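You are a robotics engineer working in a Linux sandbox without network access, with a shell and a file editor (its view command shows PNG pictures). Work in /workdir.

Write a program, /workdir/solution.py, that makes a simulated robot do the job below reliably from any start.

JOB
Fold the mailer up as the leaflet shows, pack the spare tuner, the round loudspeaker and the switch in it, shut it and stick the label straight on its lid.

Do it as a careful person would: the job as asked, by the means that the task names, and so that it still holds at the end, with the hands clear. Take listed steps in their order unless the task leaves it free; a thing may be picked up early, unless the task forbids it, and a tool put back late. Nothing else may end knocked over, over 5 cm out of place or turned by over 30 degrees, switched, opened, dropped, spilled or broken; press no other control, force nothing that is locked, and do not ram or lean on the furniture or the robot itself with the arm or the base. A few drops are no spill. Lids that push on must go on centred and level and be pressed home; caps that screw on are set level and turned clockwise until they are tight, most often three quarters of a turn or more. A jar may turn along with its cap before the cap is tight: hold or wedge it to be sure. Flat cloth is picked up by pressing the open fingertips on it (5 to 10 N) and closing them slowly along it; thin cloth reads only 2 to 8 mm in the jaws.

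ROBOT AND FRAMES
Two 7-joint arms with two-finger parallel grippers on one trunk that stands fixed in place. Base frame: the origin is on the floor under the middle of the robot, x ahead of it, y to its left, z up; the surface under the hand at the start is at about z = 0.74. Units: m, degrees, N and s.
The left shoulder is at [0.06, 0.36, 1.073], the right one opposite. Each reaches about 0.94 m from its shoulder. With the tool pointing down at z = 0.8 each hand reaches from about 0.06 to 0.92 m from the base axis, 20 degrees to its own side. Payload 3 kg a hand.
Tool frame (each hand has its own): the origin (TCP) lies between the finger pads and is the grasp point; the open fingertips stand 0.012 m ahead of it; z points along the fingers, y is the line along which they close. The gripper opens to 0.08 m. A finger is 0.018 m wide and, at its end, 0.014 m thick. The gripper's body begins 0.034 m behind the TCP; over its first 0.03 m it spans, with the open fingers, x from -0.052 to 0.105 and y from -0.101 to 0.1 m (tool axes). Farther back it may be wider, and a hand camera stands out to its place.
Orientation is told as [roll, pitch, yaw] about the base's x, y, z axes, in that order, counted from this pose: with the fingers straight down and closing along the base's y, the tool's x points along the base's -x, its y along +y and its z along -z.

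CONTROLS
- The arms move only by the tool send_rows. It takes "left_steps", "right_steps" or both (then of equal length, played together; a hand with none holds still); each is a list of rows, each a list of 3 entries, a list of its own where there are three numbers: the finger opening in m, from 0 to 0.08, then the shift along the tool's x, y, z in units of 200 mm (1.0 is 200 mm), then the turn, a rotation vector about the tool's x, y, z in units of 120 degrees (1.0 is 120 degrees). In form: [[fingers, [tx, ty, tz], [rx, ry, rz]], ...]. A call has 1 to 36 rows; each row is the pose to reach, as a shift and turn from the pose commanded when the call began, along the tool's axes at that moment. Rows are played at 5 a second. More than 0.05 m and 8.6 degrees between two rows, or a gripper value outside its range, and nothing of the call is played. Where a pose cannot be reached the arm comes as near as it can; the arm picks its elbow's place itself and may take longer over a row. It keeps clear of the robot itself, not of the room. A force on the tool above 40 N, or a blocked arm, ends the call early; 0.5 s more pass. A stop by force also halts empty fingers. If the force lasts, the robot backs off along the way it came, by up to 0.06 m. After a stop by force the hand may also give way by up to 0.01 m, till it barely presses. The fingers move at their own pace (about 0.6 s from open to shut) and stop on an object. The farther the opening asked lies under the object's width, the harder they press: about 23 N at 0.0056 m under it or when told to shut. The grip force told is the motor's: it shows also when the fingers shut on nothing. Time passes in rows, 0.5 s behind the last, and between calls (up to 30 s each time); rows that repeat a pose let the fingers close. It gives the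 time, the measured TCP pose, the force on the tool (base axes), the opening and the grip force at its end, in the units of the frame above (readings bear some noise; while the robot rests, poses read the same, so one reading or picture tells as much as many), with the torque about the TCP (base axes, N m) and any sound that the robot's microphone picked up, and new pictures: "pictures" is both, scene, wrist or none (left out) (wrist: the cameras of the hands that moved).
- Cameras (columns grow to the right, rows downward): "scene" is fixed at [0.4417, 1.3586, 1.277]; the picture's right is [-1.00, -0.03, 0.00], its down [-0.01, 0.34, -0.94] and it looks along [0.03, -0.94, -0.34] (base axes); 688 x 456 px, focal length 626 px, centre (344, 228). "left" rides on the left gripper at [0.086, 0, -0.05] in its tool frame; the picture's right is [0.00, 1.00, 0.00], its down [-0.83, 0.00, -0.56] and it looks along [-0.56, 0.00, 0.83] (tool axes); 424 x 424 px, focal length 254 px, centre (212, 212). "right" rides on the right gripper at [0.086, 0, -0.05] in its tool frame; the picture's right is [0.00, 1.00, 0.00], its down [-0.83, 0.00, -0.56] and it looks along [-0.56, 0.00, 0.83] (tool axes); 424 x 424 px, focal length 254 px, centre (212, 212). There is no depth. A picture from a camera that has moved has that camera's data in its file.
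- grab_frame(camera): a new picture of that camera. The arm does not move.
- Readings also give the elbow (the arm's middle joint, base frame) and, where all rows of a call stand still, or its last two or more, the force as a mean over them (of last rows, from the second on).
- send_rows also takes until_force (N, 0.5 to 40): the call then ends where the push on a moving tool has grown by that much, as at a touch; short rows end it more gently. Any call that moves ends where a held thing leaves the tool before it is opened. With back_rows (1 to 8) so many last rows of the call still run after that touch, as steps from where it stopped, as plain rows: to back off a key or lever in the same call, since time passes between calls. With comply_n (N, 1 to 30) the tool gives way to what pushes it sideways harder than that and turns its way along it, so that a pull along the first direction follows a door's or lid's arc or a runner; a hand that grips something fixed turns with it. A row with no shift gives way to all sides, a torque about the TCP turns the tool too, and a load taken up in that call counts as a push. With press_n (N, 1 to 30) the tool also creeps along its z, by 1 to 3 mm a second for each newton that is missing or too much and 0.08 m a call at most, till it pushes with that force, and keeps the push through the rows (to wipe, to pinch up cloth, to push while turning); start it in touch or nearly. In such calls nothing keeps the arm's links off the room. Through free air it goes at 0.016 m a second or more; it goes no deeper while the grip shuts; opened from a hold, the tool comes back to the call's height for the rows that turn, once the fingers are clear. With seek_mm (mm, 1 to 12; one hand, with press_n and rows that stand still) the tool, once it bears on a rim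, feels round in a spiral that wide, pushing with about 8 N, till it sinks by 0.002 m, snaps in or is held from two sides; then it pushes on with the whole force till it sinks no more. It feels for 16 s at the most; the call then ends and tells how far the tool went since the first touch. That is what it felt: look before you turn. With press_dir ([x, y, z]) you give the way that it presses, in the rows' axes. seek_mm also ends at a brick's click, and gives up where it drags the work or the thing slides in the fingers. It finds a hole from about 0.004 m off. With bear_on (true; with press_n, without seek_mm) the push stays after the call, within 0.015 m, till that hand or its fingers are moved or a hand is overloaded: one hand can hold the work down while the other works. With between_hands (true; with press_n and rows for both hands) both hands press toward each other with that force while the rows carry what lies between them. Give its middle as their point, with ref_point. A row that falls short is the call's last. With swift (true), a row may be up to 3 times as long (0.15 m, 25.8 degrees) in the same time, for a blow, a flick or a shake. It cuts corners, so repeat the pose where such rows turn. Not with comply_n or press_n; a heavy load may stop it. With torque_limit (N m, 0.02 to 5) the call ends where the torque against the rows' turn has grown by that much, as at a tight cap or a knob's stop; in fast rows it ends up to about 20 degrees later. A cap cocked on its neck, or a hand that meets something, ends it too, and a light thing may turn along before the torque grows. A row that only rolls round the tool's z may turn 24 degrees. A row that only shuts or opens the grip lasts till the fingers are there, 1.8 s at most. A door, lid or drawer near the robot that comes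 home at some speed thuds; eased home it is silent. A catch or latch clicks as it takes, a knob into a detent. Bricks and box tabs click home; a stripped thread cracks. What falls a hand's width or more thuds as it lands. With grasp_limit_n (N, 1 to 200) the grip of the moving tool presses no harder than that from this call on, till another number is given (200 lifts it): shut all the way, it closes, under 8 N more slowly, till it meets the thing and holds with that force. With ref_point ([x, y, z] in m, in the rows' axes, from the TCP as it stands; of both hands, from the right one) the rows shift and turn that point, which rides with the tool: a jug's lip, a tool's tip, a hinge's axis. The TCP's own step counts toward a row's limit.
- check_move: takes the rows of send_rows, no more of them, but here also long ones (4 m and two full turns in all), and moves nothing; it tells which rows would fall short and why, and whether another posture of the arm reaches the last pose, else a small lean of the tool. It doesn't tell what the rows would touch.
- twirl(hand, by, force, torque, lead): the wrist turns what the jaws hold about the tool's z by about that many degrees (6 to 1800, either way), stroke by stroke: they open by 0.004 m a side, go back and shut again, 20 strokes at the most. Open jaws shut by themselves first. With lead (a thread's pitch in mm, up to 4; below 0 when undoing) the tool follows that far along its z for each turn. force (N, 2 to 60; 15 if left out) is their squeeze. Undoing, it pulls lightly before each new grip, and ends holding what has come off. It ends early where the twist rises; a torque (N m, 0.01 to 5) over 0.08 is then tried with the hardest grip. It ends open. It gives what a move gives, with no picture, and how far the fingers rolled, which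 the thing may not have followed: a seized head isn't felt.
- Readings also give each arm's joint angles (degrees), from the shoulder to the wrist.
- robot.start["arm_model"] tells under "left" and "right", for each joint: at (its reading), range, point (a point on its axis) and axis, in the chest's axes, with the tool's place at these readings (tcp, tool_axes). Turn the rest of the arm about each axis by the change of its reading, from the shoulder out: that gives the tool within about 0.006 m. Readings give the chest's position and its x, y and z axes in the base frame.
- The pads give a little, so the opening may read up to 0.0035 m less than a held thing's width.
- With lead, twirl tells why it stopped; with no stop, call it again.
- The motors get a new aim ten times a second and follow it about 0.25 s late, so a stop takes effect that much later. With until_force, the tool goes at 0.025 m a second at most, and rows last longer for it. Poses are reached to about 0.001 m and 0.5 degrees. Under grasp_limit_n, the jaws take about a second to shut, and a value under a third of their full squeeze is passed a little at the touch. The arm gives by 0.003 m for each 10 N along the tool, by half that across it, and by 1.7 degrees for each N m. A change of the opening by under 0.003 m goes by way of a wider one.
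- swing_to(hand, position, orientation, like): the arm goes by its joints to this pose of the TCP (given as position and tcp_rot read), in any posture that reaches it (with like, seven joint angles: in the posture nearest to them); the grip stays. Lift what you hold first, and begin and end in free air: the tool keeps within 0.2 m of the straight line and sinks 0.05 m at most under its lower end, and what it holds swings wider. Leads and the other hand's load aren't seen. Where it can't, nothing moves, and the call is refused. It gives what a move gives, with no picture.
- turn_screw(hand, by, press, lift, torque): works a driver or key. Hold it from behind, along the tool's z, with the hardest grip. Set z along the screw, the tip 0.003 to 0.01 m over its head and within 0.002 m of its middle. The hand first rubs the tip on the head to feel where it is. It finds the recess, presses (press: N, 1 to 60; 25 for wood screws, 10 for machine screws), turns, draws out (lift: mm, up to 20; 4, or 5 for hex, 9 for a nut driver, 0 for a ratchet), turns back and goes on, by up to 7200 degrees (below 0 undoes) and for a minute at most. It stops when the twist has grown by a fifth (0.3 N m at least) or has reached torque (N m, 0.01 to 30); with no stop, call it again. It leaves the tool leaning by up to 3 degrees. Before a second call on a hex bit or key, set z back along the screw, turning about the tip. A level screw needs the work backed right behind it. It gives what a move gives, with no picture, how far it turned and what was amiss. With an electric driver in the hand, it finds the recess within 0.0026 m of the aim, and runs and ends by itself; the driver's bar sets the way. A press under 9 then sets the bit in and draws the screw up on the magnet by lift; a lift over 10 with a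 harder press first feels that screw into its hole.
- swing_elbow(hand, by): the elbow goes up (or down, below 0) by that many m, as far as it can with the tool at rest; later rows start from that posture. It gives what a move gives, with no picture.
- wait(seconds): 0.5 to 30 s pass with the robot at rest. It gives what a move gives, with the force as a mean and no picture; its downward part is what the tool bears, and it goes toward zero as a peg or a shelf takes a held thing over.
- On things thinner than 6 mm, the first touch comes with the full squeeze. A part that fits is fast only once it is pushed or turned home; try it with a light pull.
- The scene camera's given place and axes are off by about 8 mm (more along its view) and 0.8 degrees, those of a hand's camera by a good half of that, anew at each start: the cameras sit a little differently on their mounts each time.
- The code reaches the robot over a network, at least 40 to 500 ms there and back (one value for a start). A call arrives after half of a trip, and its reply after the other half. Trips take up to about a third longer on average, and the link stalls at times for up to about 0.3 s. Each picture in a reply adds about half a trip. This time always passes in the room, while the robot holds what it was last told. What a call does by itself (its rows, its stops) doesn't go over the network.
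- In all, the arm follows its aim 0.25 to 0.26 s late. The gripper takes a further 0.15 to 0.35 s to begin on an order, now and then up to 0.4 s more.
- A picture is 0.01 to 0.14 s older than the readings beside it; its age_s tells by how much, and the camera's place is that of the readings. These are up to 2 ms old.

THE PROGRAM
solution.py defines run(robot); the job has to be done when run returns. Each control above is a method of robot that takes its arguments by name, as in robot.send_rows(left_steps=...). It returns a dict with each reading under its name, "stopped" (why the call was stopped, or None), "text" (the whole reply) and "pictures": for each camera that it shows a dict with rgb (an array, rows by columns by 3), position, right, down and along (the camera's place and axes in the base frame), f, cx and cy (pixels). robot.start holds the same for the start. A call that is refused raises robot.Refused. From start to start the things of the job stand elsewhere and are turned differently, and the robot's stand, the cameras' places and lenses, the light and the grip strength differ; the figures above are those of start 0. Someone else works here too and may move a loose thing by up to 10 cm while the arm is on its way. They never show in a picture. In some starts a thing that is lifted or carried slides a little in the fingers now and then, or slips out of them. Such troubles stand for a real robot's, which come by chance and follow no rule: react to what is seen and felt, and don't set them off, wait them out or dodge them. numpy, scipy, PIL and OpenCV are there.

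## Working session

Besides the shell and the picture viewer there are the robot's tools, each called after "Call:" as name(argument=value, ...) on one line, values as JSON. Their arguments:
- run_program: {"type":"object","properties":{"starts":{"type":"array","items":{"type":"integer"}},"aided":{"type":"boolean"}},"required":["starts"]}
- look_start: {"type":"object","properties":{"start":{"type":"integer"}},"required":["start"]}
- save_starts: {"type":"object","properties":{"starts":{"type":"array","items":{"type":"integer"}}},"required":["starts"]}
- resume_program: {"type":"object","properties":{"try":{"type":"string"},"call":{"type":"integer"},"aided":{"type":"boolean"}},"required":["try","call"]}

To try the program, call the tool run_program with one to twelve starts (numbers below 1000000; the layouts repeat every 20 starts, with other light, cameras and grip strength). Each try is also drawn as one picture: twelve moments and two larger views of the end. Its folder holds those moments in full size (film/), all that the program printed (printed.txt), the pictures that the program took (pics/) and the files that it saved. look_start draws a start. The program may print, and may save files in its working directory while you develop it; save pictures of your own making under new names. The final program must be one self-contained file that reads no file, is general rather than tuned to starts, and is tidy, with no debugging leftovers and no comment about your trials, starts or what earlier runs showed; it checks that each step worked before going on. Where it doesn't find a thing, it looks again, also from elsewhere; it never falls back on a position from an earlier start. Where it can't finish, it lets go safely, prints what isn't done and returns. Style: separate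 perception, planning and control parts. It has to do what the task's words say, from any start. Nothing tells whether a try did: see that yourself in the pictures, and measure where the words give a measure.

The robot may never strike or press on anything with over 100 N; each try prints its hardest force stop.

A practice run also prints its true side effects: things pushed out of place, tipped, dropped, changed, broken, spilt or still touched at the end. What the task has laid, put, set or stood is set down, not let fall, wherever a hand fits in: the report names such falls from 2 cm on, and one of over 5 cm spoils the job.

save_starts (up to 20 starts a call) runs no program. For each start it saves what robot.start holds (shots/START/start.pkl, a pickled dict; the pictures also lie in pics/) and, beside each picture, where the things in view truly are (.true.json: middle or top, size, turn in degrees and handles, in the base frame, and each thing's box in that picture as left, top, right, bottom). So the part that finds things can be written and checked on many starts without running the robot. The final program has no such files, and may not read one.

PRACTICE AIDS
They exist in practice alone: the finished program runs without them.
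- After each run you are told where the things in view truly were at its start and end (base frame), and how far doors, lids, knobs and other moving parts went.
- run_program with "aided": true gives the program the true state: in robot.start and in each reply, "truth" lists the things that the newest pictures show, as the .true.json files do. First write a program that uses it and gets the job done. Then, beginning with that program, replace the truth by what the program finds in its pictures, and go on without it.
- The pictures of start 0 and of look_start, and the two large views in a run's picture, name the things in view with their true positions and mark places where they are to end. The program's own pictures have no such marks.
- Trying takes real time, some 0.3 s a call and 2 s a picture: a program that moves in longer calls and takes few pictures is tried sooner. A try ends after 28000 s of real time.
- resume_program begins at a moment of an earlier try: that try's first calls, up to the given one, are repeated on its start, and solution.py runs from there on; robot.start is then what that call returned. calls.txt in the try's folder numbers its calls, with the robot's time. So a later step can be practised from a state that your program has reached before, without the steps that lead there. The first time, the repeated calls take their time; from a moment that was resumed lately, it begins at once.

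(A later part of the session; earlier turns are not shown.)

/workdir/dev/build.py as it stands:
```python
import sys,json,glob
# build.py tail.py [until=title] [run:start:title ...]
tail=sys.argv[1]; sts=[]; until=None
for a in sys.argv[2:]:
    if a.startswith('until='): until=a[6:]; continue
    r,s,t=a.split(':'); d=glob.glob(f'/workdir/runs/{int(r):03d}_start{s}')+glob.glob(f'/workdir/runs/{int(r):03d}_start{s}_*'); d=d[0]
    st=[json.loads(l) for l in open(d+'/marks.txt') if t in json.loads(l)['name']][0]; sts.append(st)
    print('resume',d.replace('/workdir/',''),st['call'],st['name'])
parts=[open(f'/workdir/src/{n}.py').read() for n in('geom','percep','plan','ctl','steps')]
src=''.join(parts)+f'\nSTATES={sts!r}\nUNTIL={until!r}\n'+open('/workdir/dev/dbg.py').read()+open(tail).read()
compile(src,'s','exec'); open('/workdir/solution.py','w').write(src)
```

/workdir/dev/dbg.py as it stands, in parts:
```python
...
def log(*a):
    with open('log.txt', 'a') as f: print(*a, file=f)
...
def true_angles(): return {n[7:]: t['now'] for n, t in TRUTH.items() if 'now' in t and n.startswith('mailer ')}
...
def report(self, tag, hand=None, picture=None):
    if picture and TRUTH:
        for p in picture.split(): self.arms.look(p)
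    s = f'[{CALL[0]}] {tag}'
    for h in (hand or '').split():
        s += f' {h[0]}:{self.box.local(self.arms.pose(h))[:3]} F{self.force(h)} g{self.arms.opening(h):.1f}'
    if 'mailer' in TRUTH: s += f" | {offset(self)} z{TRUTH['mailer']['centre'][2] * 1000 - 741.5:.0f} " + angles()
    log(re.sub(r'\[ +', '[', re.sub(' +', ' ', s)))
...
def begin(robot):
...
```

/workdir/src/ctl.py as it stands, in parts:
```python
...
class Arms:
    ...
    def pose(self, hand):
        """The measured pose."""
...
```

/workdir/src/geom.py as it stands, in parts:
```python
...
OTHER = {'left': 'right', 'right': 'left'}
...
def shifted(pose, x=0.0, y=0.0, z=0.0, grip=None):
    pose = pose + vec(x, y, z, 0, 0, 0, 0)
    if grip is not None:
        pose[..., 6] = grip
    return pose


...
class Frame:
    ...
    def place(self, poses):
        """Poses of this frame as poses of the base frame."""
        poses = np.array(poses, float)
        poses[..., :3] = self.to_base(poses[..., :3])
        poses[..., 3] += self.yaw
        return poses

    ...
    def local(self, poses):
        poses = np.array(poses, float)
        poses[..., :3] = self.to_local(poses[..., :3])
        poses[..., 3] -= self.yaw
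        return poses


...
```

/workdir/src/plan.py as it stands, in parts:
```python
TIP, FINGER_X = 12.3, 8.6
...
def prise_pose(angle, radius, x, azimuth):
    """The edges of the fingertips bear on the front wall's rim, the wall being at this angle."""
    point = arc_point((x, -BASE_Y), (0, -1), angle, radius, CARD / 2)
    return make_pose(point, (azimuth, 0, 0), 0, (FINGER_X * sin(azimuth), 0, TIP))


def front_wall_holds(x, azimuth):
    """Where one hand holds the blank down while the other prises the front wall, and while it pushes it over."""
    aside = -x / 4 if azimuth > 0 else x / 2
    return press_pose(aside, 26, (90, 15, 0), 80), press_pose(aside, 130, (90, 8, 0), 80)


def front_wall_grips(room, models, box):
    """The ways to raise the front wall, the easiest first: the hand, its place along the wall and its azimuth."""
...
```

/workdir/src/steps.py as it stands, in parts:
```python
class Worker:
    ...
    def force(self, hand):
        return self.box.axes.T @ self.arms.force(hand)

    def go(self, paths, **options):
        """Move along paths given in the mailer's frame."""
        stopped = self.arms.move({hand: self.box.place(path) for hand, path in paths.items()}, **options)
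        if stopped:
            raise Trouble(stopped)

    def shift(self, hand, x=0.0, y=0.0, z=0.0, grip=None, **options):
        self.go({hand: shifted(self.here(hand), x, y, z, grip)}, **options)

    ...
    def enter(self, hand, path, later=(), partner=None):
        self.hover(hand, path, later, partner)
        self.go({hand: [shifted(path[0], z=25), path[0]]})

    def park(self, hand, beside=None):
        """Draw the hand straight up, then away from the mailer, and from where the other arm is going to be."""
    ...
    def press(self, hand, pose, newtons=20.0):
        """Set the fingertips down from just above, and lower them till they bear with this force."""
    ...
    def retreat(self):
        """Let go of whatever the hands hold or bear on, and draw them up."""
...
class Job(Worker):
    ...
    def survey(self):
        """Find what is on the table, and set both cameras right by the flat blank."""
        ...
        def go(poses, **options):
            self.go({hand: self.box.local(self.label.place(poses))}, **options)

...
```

```bash
cd /workdir && grep -h "passed its limit" -B1 runs/061*/log.txt runs/062*/log.txt runs/064*/log.txt runs/065*/log.txt | cut -c1-120 | head -24; cat > dev/t2.py <<'E'
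def run(robot):
    job = begin(robot); job.survey(); A = job.arms
    lifter, x, azimuth = front_wall_grips(job.room, job.models, job.box)[0]
    holder, (near, hold) = OTHER[lifter], front_wall_holds(x, azimuth)
    job.park(lifter)
    path = [shifted(prise_pose(0, 60, x, azimuth), z=6), prise_pose(45, 50, x, azimuth)]
    job.enter(holder, [shifted(near, z=6)], partner=job.box.place(path)); job.enter(lifter, path)
    P = prise_pose(0, 60, x, azimuth); hand = lifter
    for up in (0.6, 1.0, 1.4, 1.8, 0.6, 1.0, 1.4, 1.0):
      try:
        if job.force(holder)[2] < 20:
            job.go({holder: shifted(near, z=6)}, speed=30); job.press(holder, near, 26)
        job.go({lifter: shifted(P, z=3)}, speed=20)
        job.go({lifter: shifted(P, z=up + 0.5)}, speed=5, rest=2)
        z0 = job.box.local(A.pose(hand))[2] - TIP
        job.shift(hand, y=3, z=up - z0, speed=5, rest=2); z1 = job.box.local(A.pose(hand))[2] - TIP
        job.shift(hand, y=4.5, speed=5, rest=2)
        for _ in range(6):
            missing = 19.5 + job.force(hand)[1]
            if missing < 1.5: break
            job.shift(hand, y=min(0.45 * missing, 3.5), speed=5, rest=2)
        job.report(f'up {up} z {z0:.1f} {z1:.1f}', lifter)
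        job.shift(hand, z=6, speed=14, rest=2)
        job.report(f'    lifted {true_angles()["front wall"]:.1f}', lifter)
        job.shift(hand, z=-4, speed=14)
      except Trouble as e: log(e)
      job.go({lifter: shifted(P, z=4)}, speed=20)
    job.retreat()
E
python dev/build.py dev/t2.py
```

```text
[43] pressed l:[-0.5 -0.  15.2] F[-2.1 -1.   9.1] g80.3 | d(-0.2,-1.0,0.2) z-0 t0 
  # 44 stopped in row 2 (left hand): the force on the tool passed its limit at 40 N (the readings are from after the sto
--
[44] pressed l:[ 1.   0.2 15.3] F[0.1 0.2 6.3] g80.3 | d(-0.0,-0.6,-0.3) z-0 t0 
  # 45 stopped in row 2 (left hand): the force on the tool passed its limit at 40 N (the readings are from after the sto
--
[44] pressed l:[-0.2  1.4 15.2] F[ 1.3 -0.7  8.9] g79.9 | d(-0.3,0.3,0.2) z-0 t0 
  # 45 stopped in row 2 (left hand): the force on the tool passed its limit at 40 N (the readings are from after the sto
--
[43] pressed l:[ 0.3 -0.1 15.2] F[-2.6 -1.6  8.3] g80.2 | d(-1.5,0.2,-0.6) z-0 t0 
  # 44 stopped in row 2 (left hand): the force on the tool passed its limit at 40 N (the readings are from after the sto
--
[43] pressed l:[ 0.8  0.1 15.4] F[0.1 0.6 7.4] g80.1 | d(0.6,0.1,-0.1) z-0 t0 
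  # 44 stopped in row 2 (left hand): the force on the tool passed its limit at 40 N (the readings are from after the sto
--
     place [ 540.   30.  740. -100.] cost 0.5 crowd 0.0 [0.1 0.3 0.1 1.7]
  # 101 stopped in row 3 (left hand): the force on the tool passed its limit at 45 N (the readings are from after the st
TROUBLE stopped in row 3 (left hand): the force on the tool passed its limit at 45 N (the readings are from after the st
--
TROUBLE right hand out of reach, approached as far as the arm can
  # 214 stopped in row 3 (right hand): the force on the tool passed its limit at 40 N (the readings are from after the s
--
[243] (85, 70) r:[91.7 0.6 79.4] F[-0.2 -0. -0.1] g69.5 l:[-72.1 -53.8 41.7] F[0.2 -0.5 6.1] g3.1 | d(-1.0,-0.2,0.0) z0 
  # 245 stopped in row 10 (right hand): the force on the tool passed its limit at 52 N (the readings are from after the 
```

Call:
run_program(starts=[5,12], aided=true)

```text
start 5: the program ran to its end; ended at 232 s after 139 calls; force stops 1, the hardest at 40 N; side effects: none; picture: runs/071_start5/film.png
truly, at the start (base frame, m): mailer middle [0.461, -0.034, 0.741], turned -64.0 degrees; spare tuner middle [0.737, 0.243, 0.753], turned -43.0 degrees; mailer inside top [0.464, -0.033, 0.743], turned -64.0 degrees; round loudspeaker middle [0.675, 0.293, 0.757], turned -133.0 degrees; switch middle [0.616, 0.347, 0.755], turned -133.0 degrees; label middle [0.522, -0.422, 0.815], turned -99.0 degrees; mailer right inner wall middle [0.541, -0.198, 0.741], turned to 0.0 degrees (shut 90.0, open 0.0); label feeder middle [0.571, -0.429, 0.777], turned -99.0 degrees; mailer right wall top middle [0.527, -0.171, 0.741], turned to 0.0 degrees (shut 90.0, open 0.0); mailer right back ear middle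 [0.582, -0.101, 0.741], turned to 0.0 degrees (shut 90.0, open 0.0); mailer right outer wall middle [0.514, -0.143, 0.741], turned to -0.0 degrees (shut 90.0, open 0.0); mailer leaflet middle [0.881, -0.11, 0.873], turned -99.0 degrees; mailer right lid wing middle [0.65, -0.055, 0.741], turned to 0.0 degrees (shut 90.0, open 0.0); order board middle [0.675, 0.293, 0.743], turned -133.0 degrees; mailer left lid wing middle [0.56, 0.128, 0.741], turned to 0.0 degrees (shut 90.0, open 0.0); mailer right front ear middle [0.439, -0.171, 0.741], turned to -0.0 degrees (shut 90.0, open 0.0)
truly, at the end (base frame, m): mailer middle [0.476, -0.031, 0.742], turned -61.0 degrees; spare tuner middle [0.737, 0.243, 0.753], turned -43.0 degrees; mailer inside top [0.48, -0.029, 0.743], turned -61.0 degrees; round loudspeaker middle [0.675, 0.293, 0.757], turned -133.0 degrees; switch middle [0.616, 0.347, 0.755], turned -133.0 degrees; label middle [0.522, -0.422, 0.815], turned -99.0 degrees; mailer back wall middle [0.547, 0.009, 0.742], turned to 0.0 degrees (shut 90.0, open 0.0); mailer front wall middle [0.406, -0.07, 0.742], turned to 1.3 degrees (shut 90.0, open 0.0); mailer left outer wall middle [0.418, 0.075, 0.742], turned to 0.6 degrees (shut 90.0, open 0.0); mailer left back ear middle [0.491, 0.107, 0.742], turned to 0.1 degrees (shut 90.0, open 0.0); mailer right outer wall middle [0.535, -0.137, 0.742], turned to 0.0 degrees (shut 90.0, open 0.0); mailer right back ear middle [0.601, -0.091, 0.742], turned to 0.1 degrees (shut 90.0, open 0.0); mailer left front ear middle [0.352, 0.03, 0.742], turned to 0.0 degrees (shut 90.0, open 0.0); mailer left wall top middle [0.403, 0.102, 0.742], turned to -0.1 degrees (shut 90.0, open 0.0); mailer lid middle [0.617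, 0.047, 0.742], turned to -0.0 degrees (shut 90.0, open 0.0); mailer right front ear middle [0.462, -0.168, 0.742], turned to 0.0 degrees (shut 90.0, open 0.0)
truly, parts that move: mailer right inner wall turns from 90 (shut) to 0 (open) degrees: 0 at the start, 0 to 0 on the way, 0 at the end; mailer right wall top turns from 90 (shut) to 0 (open) degrees: 0 at the start, 0 to 0 on the way, 0 at the end; mailer right back ear turns from 90 (shut) to 0 (open) degrees: 0 at the start, 0 to 0.1 on the way, 0.1 at the end; mailer right outer wall turns from 90 (shut) to 0 (open) degrees: -0 at the start, -0 to 0.1 on the way, 0 at the end; mailer right lid wing turns from 90 (shut) to 0 (open) degrees: 0 at the start, 0 to 0 on the way, 0 at the end; mailer left lid wing turns from 90 (shut) to 0 (open) degrees: 0 at the start, 0 to 0 on the way, 0 at the end; mailer right front ear turns from 90 (shut) to 0 (open) degrees: -0 at the start, -0 to -0 on the way, 0 at the end; mailer back wall turns from 90 (shut) to 0 (open) degrees: -0 at the start, -0 to 0.1 on the way, 0 at the end

start 12: the program ran to its end; ended at 217 s after 133 calls; force stops 1, the hardest at 40 N; side effects: none; picture: runs/071_start12/film.png
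truly, at the start (base frame, m): mailer middle [0.318, -0.031, 0.741], turned -105.0 degrees; spare tuner middle [0.32, 0.278, 0.753], turned -85.0 degrees; mailer inside top [0.321, -0.032, 0.743], turned -105.0 degrees; round loudspeaker middle [0.308, 0.358, 0.757], turned -175.0 degrees; switch middle [0.299, 0.437, 0.755], turned -175.0 degrees; mailer lid middle [0.472, -0.073, 0.741], turned to -0.0 degrees (shut 90.0, open 0.0); mailer left lid wing middle [0.5, 0.025, 0.741], turned to 0.0 degrees (shut 90.0, open 0.0); mailer tuck flap middle [0.546, -0.093, 0.741], turned to -0.0 degrees (shut 90.0, open 0.0); mailer back wall middle [0.396, -0.053, 0.741], turned to -0.0 degrees (shut 90.0, open 0.0); mailer left back ear middle [0.424, 0.057, 0.741], turned to 0.0 degrees (shut 90.0, open 0.0); mailer right lid wing middle [0.447, -0.172, 0.741], turned to 0.0 degrees (shut 90.0, open 0.0); mailer right back ear middle [0.365, -0.162, 0.741], turned to 0.0 degrees (shut 90.0, open 0.0); mailer leaflet middle [0.735, 0.023, 0.873], turned -82.0 degrees; mailer left outer wall middle [0.349, 0.085, 0.741], turned to -0.0 degrees (shut 90.0, open 0.0); mailer left wall top middle [0.357, 0.115, 0.741], turned to 0.0 degrees (shut 90.0, open 0.0); mailer right outer wall middle [0.286, -0.148, 0.741], turned to -0.0 degrees (shut 90.0, open 0.0)
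truly, at the end (base frame, m): mailer middle [0.326, -0.031, 0.742], turned -108.0 degrees; spare tuner middle [0.32, 0.278, 0.753], turned -85.0 degrees; mailer inside top [0.33, -0.032, 0.743], turned -108.0 degrees; round loudspeaker middle [0.308, 0.358, 0.757], turned -175.0 degrees; switch middle [0.299, 0.437, 0.755], turned -175.0 degrees; mailer back wall middle [0.403, -0.056, 0.742], turned to 0.0 degrees (shut 90.0, open 0.0); mailer left outer wall middle [0.364, 0.084, 0.742], turned to 0.1 degrees (shut 90.0, open 0.0); mailer front wall middle [0.25, -0.006, 0.742], turned to 1.1 degrees (shut 90.0, open 0.0); mailer left back ear middle [0.437, 0.052, 0.742], turned to 0.2 degrees (shut 90.0, open 0.0); mailer left wall top middle [0.374, 0.114, 0.742], turned to -0.0 degrees (shut 90.0, open 0.0); mailer left front ear middle [0.286, 0.102, 0.742], turned to 0.0 degrees (shut 90.0, open 0.0); mailer lid middle [0.479, -0.081, 0.742], turned to -0.1 degrees (shut 90.0, open 0.0); mailer right outer wall middle [0.289, -0.146, 0.742], turned to 0.2 degrees (shut 90.0, open 0.0); mailer right back ear middle [0.367, -0.163, 0.742], turned to 0.1 degrees (shut 90.0, open 0.0); mailer left inner wall middle [0.383, 0.142, 0.742], turned to -0.0 degrees (shut 90.0, open 0.0); mailer left lid wing middle [0.511, 0.016, 0.742], turned to 0.0 degrees (shut 90.0, open 0.0)
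truly, parts that move: mailer lid turns from 90 (shut) to 0 (open) degrees: -0 at the start, -0.1 to -0 on the way, -0.1 at the end; mailer left lid wing turns from 90 (shut) to 0 (open) degrees: 0 at the start, 0 to 0 on the way, 0 at the end; mailer tuck flap turns from 90 (shut) to 0 (open) degrees: -0 at the start, -0 to -0 on the way, -0 at the end; mailer back wall turns from 90 (shut) to 0 (open) degrees: -0 at the start, -0 to 0.1 on the way, 0 at the end; mailer left back ear turns from 90 (shut) to 0 (open) degrees: 0 at the start, 0 to 0.2 on the way, 0.2 at the end; mailer right lid wing turns from 90 (shut) to 0 (open) degrees: 0 at the start, 0 to 0 on the way, 0 at the end; mailer right back ear turns from 90 (shut) to 0 (open) degrees: 0 at the start, 0 to 0.1 on the way, 0.1 at the end; mailer left outer wall turns from 90 (shut) to 0 (open) degrees: -0 at the start, -0 to 0.1 on the way, 0.1 at the end
```

```bash
cd /workdir && grep -hv "pressed\|  #\|lifter\|posture" runs/071*/log.txt | cut -c1-135
```

```text
stopped in row 3 (right hand): the force on the tool passed its limit at 40 N (the readings are from after the stop); the commanded pos
[55] up 1.0 z 2.0 0.2 l:[-56.4 -111.6 12.8] F[-3.4 -19.4 5.1] g0.1 | d(-1.4,5.6,-0.0) z-0 
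[56] lifted 4.2 l:[-56.8 -110.8 16.5] F[-3.4 -14.2 -0.4] g0.1 | d(-1.5,6.0,-0.2) z-0 fw=4
[66] up 1.4 z 2.1 0.9 l:[-56.4 -109.3 12.5] F[-2.8 -19.7 2.7] g0.1 | d(-2.0,7.2,-0.8) z-0 
[67] lifted 5.4 l:[-56.8 -108.5 16.9] F[-2.4 -18. -0.5] g0.1 | d(-2.0,7.5,-0.8) z-0 fw=5
[78] up 1.8 z 2.3 2.4 l:[-56.2 -107.8 12.9] F[-1.5 -19.6 2.4] g0.1 | d(-2.4,7.8,-1.0) z-0 
[79] lifted 5.1 l:[-56.3 -107.9 18.1] F[-2.4 -17.5 0.2] g0.1 | d(-2.3,7.8,-1.1) z-0 fw=5
[89] up 0.6 z 1.0 1.0 l:[-55. -109.1 12.3] F[0.3 -19.2 4.8] g0.1 | d(-2.7,7.1,-1.0) z-0 
[90] lifted 5.1 l:[-56.6 -106.3 17. ] F[-1.7 -12.6 -1.1] g0.1 | d(-2.9,8.7,-2.0) z-0 fw=5
[101] up 1.0 z 1.7 0.9 l:[-55.7 -106.1 12.5] F[-1. -20.8 5.8] g0.1 | d(-3.2,8.7,-2.1) z-0 
[102] lifted 5.3 l:[-56.3 -105.4 17.1] F[-0.1 -15.7 -0.8] g0.1 | d(-3.3,9.1,-2.5) z-0 fw=5
[113] up 1.4 z 1.7 1.8 l:[-56.3 -105.5 13. ] F[-1. -18.8 2.4] g0.1 | d(-3.5,9.3,-2.7) z-0 
[114] lifted 5.2 l:[-56.5 -104.8 18.1] F[-0.4 -15.1 -0.6] g0.1 | d(-3.6,9.7,-2.8) z-0 fw=5
[125] up 1.0 z 1.6 0.6 l:[-55.8 -105.7 12.6] F[-0.9 -19.8 2.8] g0.1 | d(-3.6,9.0,-2.8) z-0 
[126] lifted 4.6 l:[-56.3 -104.5 16.8] F[-1.1 -15.7 -0.8] g0.1 | d(-3.7,9.4,-3.1) z-0 fw=5
[46] up 0.6 z 1.3 0.7 r:[41.2 -111.6 12.4] F[2.4 -18.7 6. ] g0.2 | d(0.5,5.0,0.5) z-0 
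[47] lifted 3.3 r:[41.5 -111. 15.5] F[4.3 -15. -0.5] g0.2 | d(0.7,5.5,0.5) z-0 fw=3
[57] up 1.0 z 1.9 0.9 r:[40.6 -110.5 12.6] F[2.5 -19.6 4.4] g0.2 | d(0.8,6.1,0.7) z-0 
[58] lifted 4.4 r:[41.3 -109.4 16.3] F[4.3 -14.7 -0.6] g0.2 | d(1.1,6.8,0.7) z-0 fw=4
[68] up 1.4 z 2.3 1.4 r:[40.2 -109.5 12.8] F[2.7 -18.8 6.1] g0.2 | d(1.1,6.8,0.7) z-0 
[69] lifted 4.4 r:[40.5 -109. 17.1] F[2.5 -14.5 -0.2] g0.2 | d(1.3,7.0,0.9) z-0 fw=4
[79] up 1.8 z 2.6 1.8 r:[40.6 -108.9 13.2] F[2.1 -18.8 6.5] g0.2 | d(1.2,7.0,1.1) z-0 
[80] lifted 4.9 r:[41.3 -108.2 17.9] F[3.5 -14.6 0. ] g0.2 | d(1.4,7.6,1.3) z-0 fw=5
[90] up 0.6 z 1.6 0.4 r:[40.3 -109. 12.4] F[0.8 -18.7 6.1] g0.2 | d(1.6,7.3,1.3) z-0 
[91] lifted 4.8 r:[40.7 -108.5 16.3] F[2.1 -14.2 -0.2] g0.2 | d(1.7,7.4,1.3) z-0 fw=5
[102] up 1.0 z 1.4 1.6 r:[41.1 -107.5 12.5] F[2.4 -18.6 3.7] g0.2 | d(1.8,8.2,1.9) z-0 
[103] lifted 4.1 r:[41.6 -106.2 16.4] F[4.3 -15.1 -0.7] g0.2 | d(2.1,9.1,2.3) z-0 fw=4
stopped in row 4 (left hand): the force on the tool passed its limit at 40 N (the readings are from after the stop); the commanded pose
[131] up 1.0 z 1.6 0.3 r:[40.4 -99.8 12.5] F[2.5 -16.4 5.3] g0.2 | d(3.2,15.6,2.7) z-0 
[132] lifted 5.3 r:[41.1 -98.9 17.5] F[1.7 -10.1 -0.8] g0.2 | d(3.3,16.4,2.8) z-0 fw=5
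```

```bash
cd /workdir && wc -l src/*.py dev/*.py && cat src/geom.py src/ctl.py
```

```text
   117 src/ctl.py
   226 src/geom.py
   276 src/percep.py
   485 src/plan.py
   641 src/steps.py
    11 dev/build.py
    23 dev/cal.py
    23 dev/cal2.py
    56 dev/clear.py
   104 dev/dbg.py
    55 dev/dry.py
     7 dev/ed.py
    19 dev/hinges.py
   116 dev/lib.py
    13 dev/looks.py
    24 dev/maps.py
     3 dev/matplotlib_free.py
     4 dev/mk.py
    14 dev/mont.py
    20 dev/pl.py
    22 dev/rect.py
    11 dev/rooms.py
    11 dev/summ.py
    14 dev/t1.py
    28 dev/t2.py
    12 dev/t3.py
    12 dev/x0.py
    23 dev/x1.py
    54 dev/x2.py
    36 dev/x3.py
    47 dev/x4.py
    35 dev/x5.py
    14 dev/x6.py
    20 dev/x7.py
    19 dev/x8.py
  2595 total
import re
from contextlib import suppress
from functools import partial

import cv2
import numpy as np
from scipy import ndimage, optimize
from scipy.spatial.transform import Rotation

TABLE = 740.0
HANDS = ('left', 'right')
SIDE = {'left': -1, 'right': 1}
OTHER = {'left': 'right', 'right': 'left'}
SHOULDER = {'left': (60.0, 360.0), 'right': (60.0, -360.0)}
FLIP = np.diag([1.0, -1.0, -1.0])


def vec(*values):
    return np.array(values, float)


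def sin(degrees):
    return np.sin(np.radians(degrees))


def cos(degrees):
    return np.cos(np.radians(degrees))


def bearing(v):
    return np.degrees(np.arctan2(v[1], v[0]))


def wrap(angle, middle=0.0, period=360.0):
    """The angle, shifted by whole periods to lie nearest to middle."""
    return (angle - middle + period / 2) % period - period / 2 + middle


def span(first, last, step):
    """Evenly spaced values from first to last, at most step apart."""
    return np.linspace(first, last, max(1, int(np.ceil(abs(last - first) / step))) + 1)


def turn(axis, degrees):
    return cv2.Rodrigues(np.asarray(axis, float) * np.radians(degrees))[0]


def yaw_matrix(degrees):
    return turn((0, 0, 1), degrees)


def tool_axes(posture):
    """Tool axes for (azimuth of the camera's side, pitch towards that side, roll)."""
    return Rotation.from_euler('ZYX', posture, degrees=True).as_matrix() @ FLIP


def posture_of(axes):
    return Rotation.from_matrix(axes @ FLIP).as_euler('ZYX', degrees=True)


def make_pose(point, posture, grip, at=(0, 0, 0)):
    """The pose [x, y, z, azimuth, pitch, roll, grip] that puts the tool's point `at` on `point`."""
    return np.r_[np.asarray(point, float) - tool_axes(posture) @ np.asarray(at, float), posture, grip]


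def shifted(pose, x=0.0, y=0.0, z=0.0, grip=None):
    pose = pose + vec(x, y, z, 0, 0, 0, 0)
    if grip is not None:
        pose[..., 6] = grip
    return pose


def swung(pose, pivot, axis, degrees):
    """The pose, turned about an axis through the pivot."""
    rotation = turn(axis, degrees)
    return np.r_[pivot + rotation @ (pose[:3] - pivot), posture_of(rotation @ tool_axes(pose[3:6])), pose[6]]


class Frame:
    """A level frame: an origin and a yaw in the robot's base frame."""

    def __init__(self, origin, yaw):
        self.origin, self.yaw = np.array(origin, float), float(yaw)
        self.axes = yaw_matrix(yaw)

    def to_base(self, points):
        return np.asarray(points, float) @ self.axes.T + self.origin

    def to_local(self, points):
        return (np.asarray(points, float) - self.origin) @ self.axes

    def place(self, poses):
        """Poses of this frame as poses of the base frame."""
        poses = np.array(poses, float)
        poses[..., :3] = self.to_base(poses[..., :3])
        poses[..., 3] += self.yaw
        return poses

    def moved(self, x=0.0, y=0.0, z=0.0, yaw=0.0):
        """This frame, shifted along its own axes and turned."""
        return Frame(self.to_base((x, y, z)), self.yaw + yaw)

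    def local(self, poses):
        poses = np.array(poses, float)
        poses[..., :3] = self.to_local(poses[..., :3])
        poses[..., 3] -= self.yaw
        return poses


# The blank lies in its own frame: origin under the middle of the base, y towards the lid.
CARD = 3.0
BASE_X, BASE_Y, WALL, EAR_X, TOP, INNER = 93.2, 53.5, 55.0, 90.0, 6.9, 52.0
LID_Y, TUCK_Y, TUCK, WING_X = 108.5, 212.0, 48.0, 82.0
SIDE_WALL, LID_TOP = 9.5, 55.5
LABEL_X, LABEL_Y = 40.0, 33.0


def mirrored(half):
    return half + [(-x, y) for x, y in reversed(half) if x]


def panel_table():
    """Per panel: its parent, a point of its crease, the way it extends, and its flat outline."""
    ear = [(90, 55.3), (134.5, 55.3), (138.5, 59), (138.5, 90), (114, 104.1), (90, 105.6)]
    panels = {
        'base': (None, (0, 53.5), (0, -1), mirrored([(93.2, -53.5), (93.2, 53.5)])),
        'front wall': ('base', (0, -53.5), (0, -1),
                       mirrored([(0, -97), (8, -100), (11, -108), (90, -108), (90, -53.5)])),
        'back wall': ('base', (0, 53.5), (0, 1), mirrored([(90, 53.5), (90, 108.5)])),
        'lid': ('back wall', (0, 108.5), (0, 1), mirrored([(82, 108.5), (82, 212)])),
        'tuck flap': ('lid', (0, 212), (0, 1),
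                      mirrored([(76.7, 212), (76.7, 238), (74.3, 249), (66.5, 257), (55.5, 259.8)])),
    }
    for name, s in SIDE.items():
        side = {
            'front ear': ('front wall', 90, [(x, -y) for x, y in ear]),
            'back ear': ('back wall', 90, ear),
            'outer wall': ('base', 93.2, [(93.2, -54.3), (148.2, -54.3), (148.2, 54.3), (93.2, 54.3)]),
            'wall top': (name + ' outer wall', 148.2, [(148.2, -50), (155.1, -50), (155.1, 50), (148.2, 50)]),
            'inner wall': (name + ' wall top', 155.1,
                           [(155.1, -50), (207.4, -47.5), (207.4, 47.5), (155.1, 50)]),
            'lid wing': ('lid', 82, [(82, 112), (90, 113), (97, 116), (104, 122), (112, 131),
                                     (127.1, 154), (127.1, 188.6), (82, 205)]),
        }
        for part, (parent, crease, outline) in side.items():
            panels[f'{name} {part}'] = (parent, (s * crease, 0), (s, 0), [(s * x, y) for x, y in outline])
    return panels


PANELS = panel_table()


class Shape:
    """Slabs that are hinged to each other, and the blend of log colours in which they stand out."""

    def __init__(self, panels, thickness, blend, spacing, levels=()):
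        self.panels, self.thickness, self.blend = panels, thickness, np.float32(blend)
        self.corners, self.rims = {}, {}
        for name, (_, _, _, outline) in panels.items():
            corners, rim = np.array(outline, float), []
            low, high = dict(levels).get(name, (0, thickness))
            for first, last in zip(corners, np.roll(corners, -1, 0)):
                length = np.linalg.norm(last - first)
                count = max(1, round(length / spacing))
                for point in first + np.outer(np.arange(0.5, count) / count, last - first):
                    rim.append([(*point, low), (*point, high), (*point + (last - first) / length, high)])
            self.rims[name] = np.array(rim)
            self.corners[name] = np.array([[(*point, z) for point in corners] for z in (low, high)])
        self.owner = np.repeat(list(panels), [len(rim) for rim in self.rims.values()])

    def bent(self, points, angles):
        """Each panel's points, where these crease angles put them."""
        motions = {None: (np.eye(3), np.zeros(3))}
        for name, (parent, crease, outward, _) in self.panels.items():
            rotation, shift = motions[parent]
            own = turn((outward[1], -outward[0], 0), angles.get(name, 0.0))
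            pivot = vec(*crease, self.thickness / 2)
            motions[name] = rotation @ own, shift + rotation @ (pivot - own @ pivot)
        return {name: flat @ motions[name][0].T + motions[name][1] for name, flat in points.items()}


def slab(outline, thickness, blend, spacing):
    return Shape({'slab': (None, (0, 0), (0, 1), outline)}, thickness, blend, spacing)


def solid(blend, *pieces):
    """A rigid shape of upright prisms: each an outline, its lower level and its upper one."""
    return Shape({k: (None, (0, 0), (0, 1), outline) for k, (outline, _, _) in enumerate(pieces)}, 0, blend, 3,
                 {k: levels for k, (_, *levels) in enumerate(pieces)})


def oblong(width, first, last):
    return mirrored([(width / 2, first), (width / 2, last)])


def disc(radius):
    return [(radius * cos(angle), radius * sin(angle)) for angle in range(0, 360, 12)]


class Thing:
    """A shape at a place, with the angles of its creases."""

    def __init__(self, shape, frame, angles=()):
        self.shape, self.frame, self.angles = shape, frame, dict(angles)

    def rims(self):
        """Along every panel's rim: a point of its lower face, one of its upper face, and the next one there."""
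        return self.frame.to_base(np.concatenate(list(self.shape.bent(self.shape.rims, self.angles).values())))

    def faces(self):
        return [self.frame.to_base(faces) for faces in self.shape.bent(self.shape.corners, self.angles).values()]


BRIGHT_TAN, TAN, RED = (-3, 7, -3), (-5, 10.3, -5), (5, -5, 0)
LIGHT, WHITE, GREY, DULL = (0.3, 0.4, 0.3), (0, 0, 1), (-1.5, 0, 1.5), (-4, 3.3, 0.4)
BLANK = Shape(PANELS, CARD, BRIGHT_TAN, 6)
MAILER = Shape(PANELS, CARD, TAN, 6)
BOARD = slab(oblong(150, -120, 120), 6, BRIGHT_TAN, 8)
LABEL = slab(oblong(80, -33, 33), 0.3, WHITE, 3)
FEEDER = slab(oblong(120, -8.4, 109.6), 75, GREY, 6)
LEAFLET, LEAFLET_SLOPE = slab(oblong(420, 0, 328), 2, WHITE, 10), 54.0
PART_SHAPES = {
    'loudspeaker': solid(DULL, (disc(24), 0, 2), (disc(15.5), 2, 22)),
    'tuner': solid(DULL, (oblong(59.5, -19.5, 19.5), 0, 15)),
    'switch': solid(DULL, (oblong(34.5, -10.7, 10.7), 0, 19)),
}


class Trouble(Exception):
    """A step didn't go as it should."""


class Arms:
    """Drives both arms along paths of poses in the base frame and keeps track of their aims."""

    def __init__(self, robot):
        self.robot = robot
        self.reading = robot.start
        self.clicks = 0
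        self.aim = {}
        for hand in HANDS:
            self.aim[hand] = self.pose(hand)

    def note(self, reply):
        if 'left_position' in reply:
            self.reading = reply
        self.clicks += str(reply.get('heard', '')).count('click')
        return reply

    def pose(self, hand):
        """The measured pose."""
        point = vec(*self.reading[hand + '_position']) * 1000
        level = Rotation.from_euler('xyz', self.reading[hand + '_tcp_rot'], degrees=True)
        posture = (level * Rotation.from_euler('z', 180, degrees=True)).as_euler('ZYX', degrees=True)
        known = hand in self.aim
        posture[0] = wrap(posture[0], self.aim[hand][3] if known else wrist_middle(hand, point))
        return np.r_[point, posture, self.aim[hand][6] if known else min(80.0, self.opening(hand))]

    def opening(self, hand):
        return self.reading[hand + '_gripper_width'] * 1000

    def force(self, hand):
        return vec(*self.reading.get(hand + '_mean force', self.reading[hand + '_ft_force']))

    def rows(self, paths, speed, spin):
        """Each hand's poses at five a second; the hands pass their waypoints together."""
        now = {hand: self.aim[hand] for hand in paths}
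        rows = {hand: [] for hand in paths}
        for k in range(max(len(path) for path in paths.values())):
            goal, count = {}, 1
            for hand, path in paths.items():
                goal[hand] = path[min(k, len(path) - 1)].copy()
                goal[hand][3] = wrap(goal[hand][3], now[hand][3])
                step = goal[hand] - now[hand]
                seconds = max(np.linalg.norm(step[:3]) / speed, np.linalg.norm(step[3:6]) / spin)
                count = max(count, int(np.ceil(5 * seconds - 1e-6)))
            for hand in paths:
                part = np.linspace(now[hand], goal[hand], count + 1)[1:]
                part[:, 6] = goal[hand][6]
                rows[hand].extend(part)
            now = goal
        return rows

    def steps(self, hand, rows):
        start, axes = self.aim[hand][:3], tool_axes(self.aim[hand][3:6])
        return [[float(row[6]) / 1000, (axes.T @ (row[:3] - start) / 200).tolist(),
                 (Rotation.from_matrix(axes.T @ tool_axes(row[3:6])).as_rotvec(degrees=True) / 120).tolist()]
                for row in rows]

    def move(self, paths, speed=200.0, spin=35.0, rest=0, **options):
        """Play the hands' paths together; tell why the move was stopped, or None."""
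        paths = {hand: np.atleast_2d(np.array(path, float)) for hand, path in paths.items()}
        rows = {hand: part + part[-1:] * rest for hand, part in self.rows(paths, speed, spin).items()}
        while (count := min(36, *map(len, rows.values()))):
            while any(np.abs(part[count - 1] - self.aim[hand])[3:6].sum() > 160 for hand, part in rows.items()):
                count -= 1
            steps = {hand + '_steps': self.steps(hand, part[:count]) for hand, part in rows.items()}
            reply = self.note(self.robot.send_rows(**steps, **options))
            stopped = reply['stopped'] or next((key for key in reply if 'out of reach' in key), None)
            slack = re.search(r'row (\d+).*left the tool', stopped or '')
            count = min(count, int(slack[1])) if slack else count
            for hand, part in rows.items():
                self.aim[hand] = part[count - 1].copy()
                if stopped:
                    self.aim[hand] = self.pose(hand)
            if slack:
                rows = self.rows({hand: part[count - 1:] for hand, part in rows.items()}, speed, spin)
            elif stopped:
                return stopped
            else:
                rows = {hand: part[count:] for hand, part in rows.items()}
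        return None

    def can_follow(self, hand, path):
        rows = self.rows({hand: np.array(path)}, 500, 150)[hand]
        reply = self.robot.check_move(**{hand + '_steps': self.steps(hand, rows[:36])})
        if 'short' in reply['text']: log('   check', hand, reply['text'][:260])
        return 'would fall short' not in reply['text']

    def wait(self, seconds):
        for part in np.diff(span(0, seconds, 30)):
            self.note(self.robot.wait(seconds=float(part)))

    def look(self, camera):
        return self.note(self.robot.grab_frame(camera=camera))['pictures'][camera]

    def joints(self, hand):
        return np.array(self.reading[hand + '_joint angles'])

    def swing(self, hand, pose, joints):
        """Go by the joints to a pose, in the posture nearest to these angles; tell whether there was a way."""
        level = Rotation.from_euler('ZYX', pose[3:6], degrees=True) * Rotation.from_euler('z', 180, degrees=True)
        try:
            reply = self.note(self.robot.swing_to(hand=hand, position=(pose[:3] / 1000).tolist(), like=joints.tolist(),
                                                  orientation=level.as_euler('xyz', degrees=True).tolist()))
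        except self.robot.Refused as refusal:
            log('   refused', hand, str(refusal)[:150])
            return False
        self.aim[hand] = np.r_[pose[:6], self.aim[hand][6]]
        if reply['stopped']:
            self.aim[hand] = self.pose(hand)
            raise Trouble(reply['stopped'])
        return True
```

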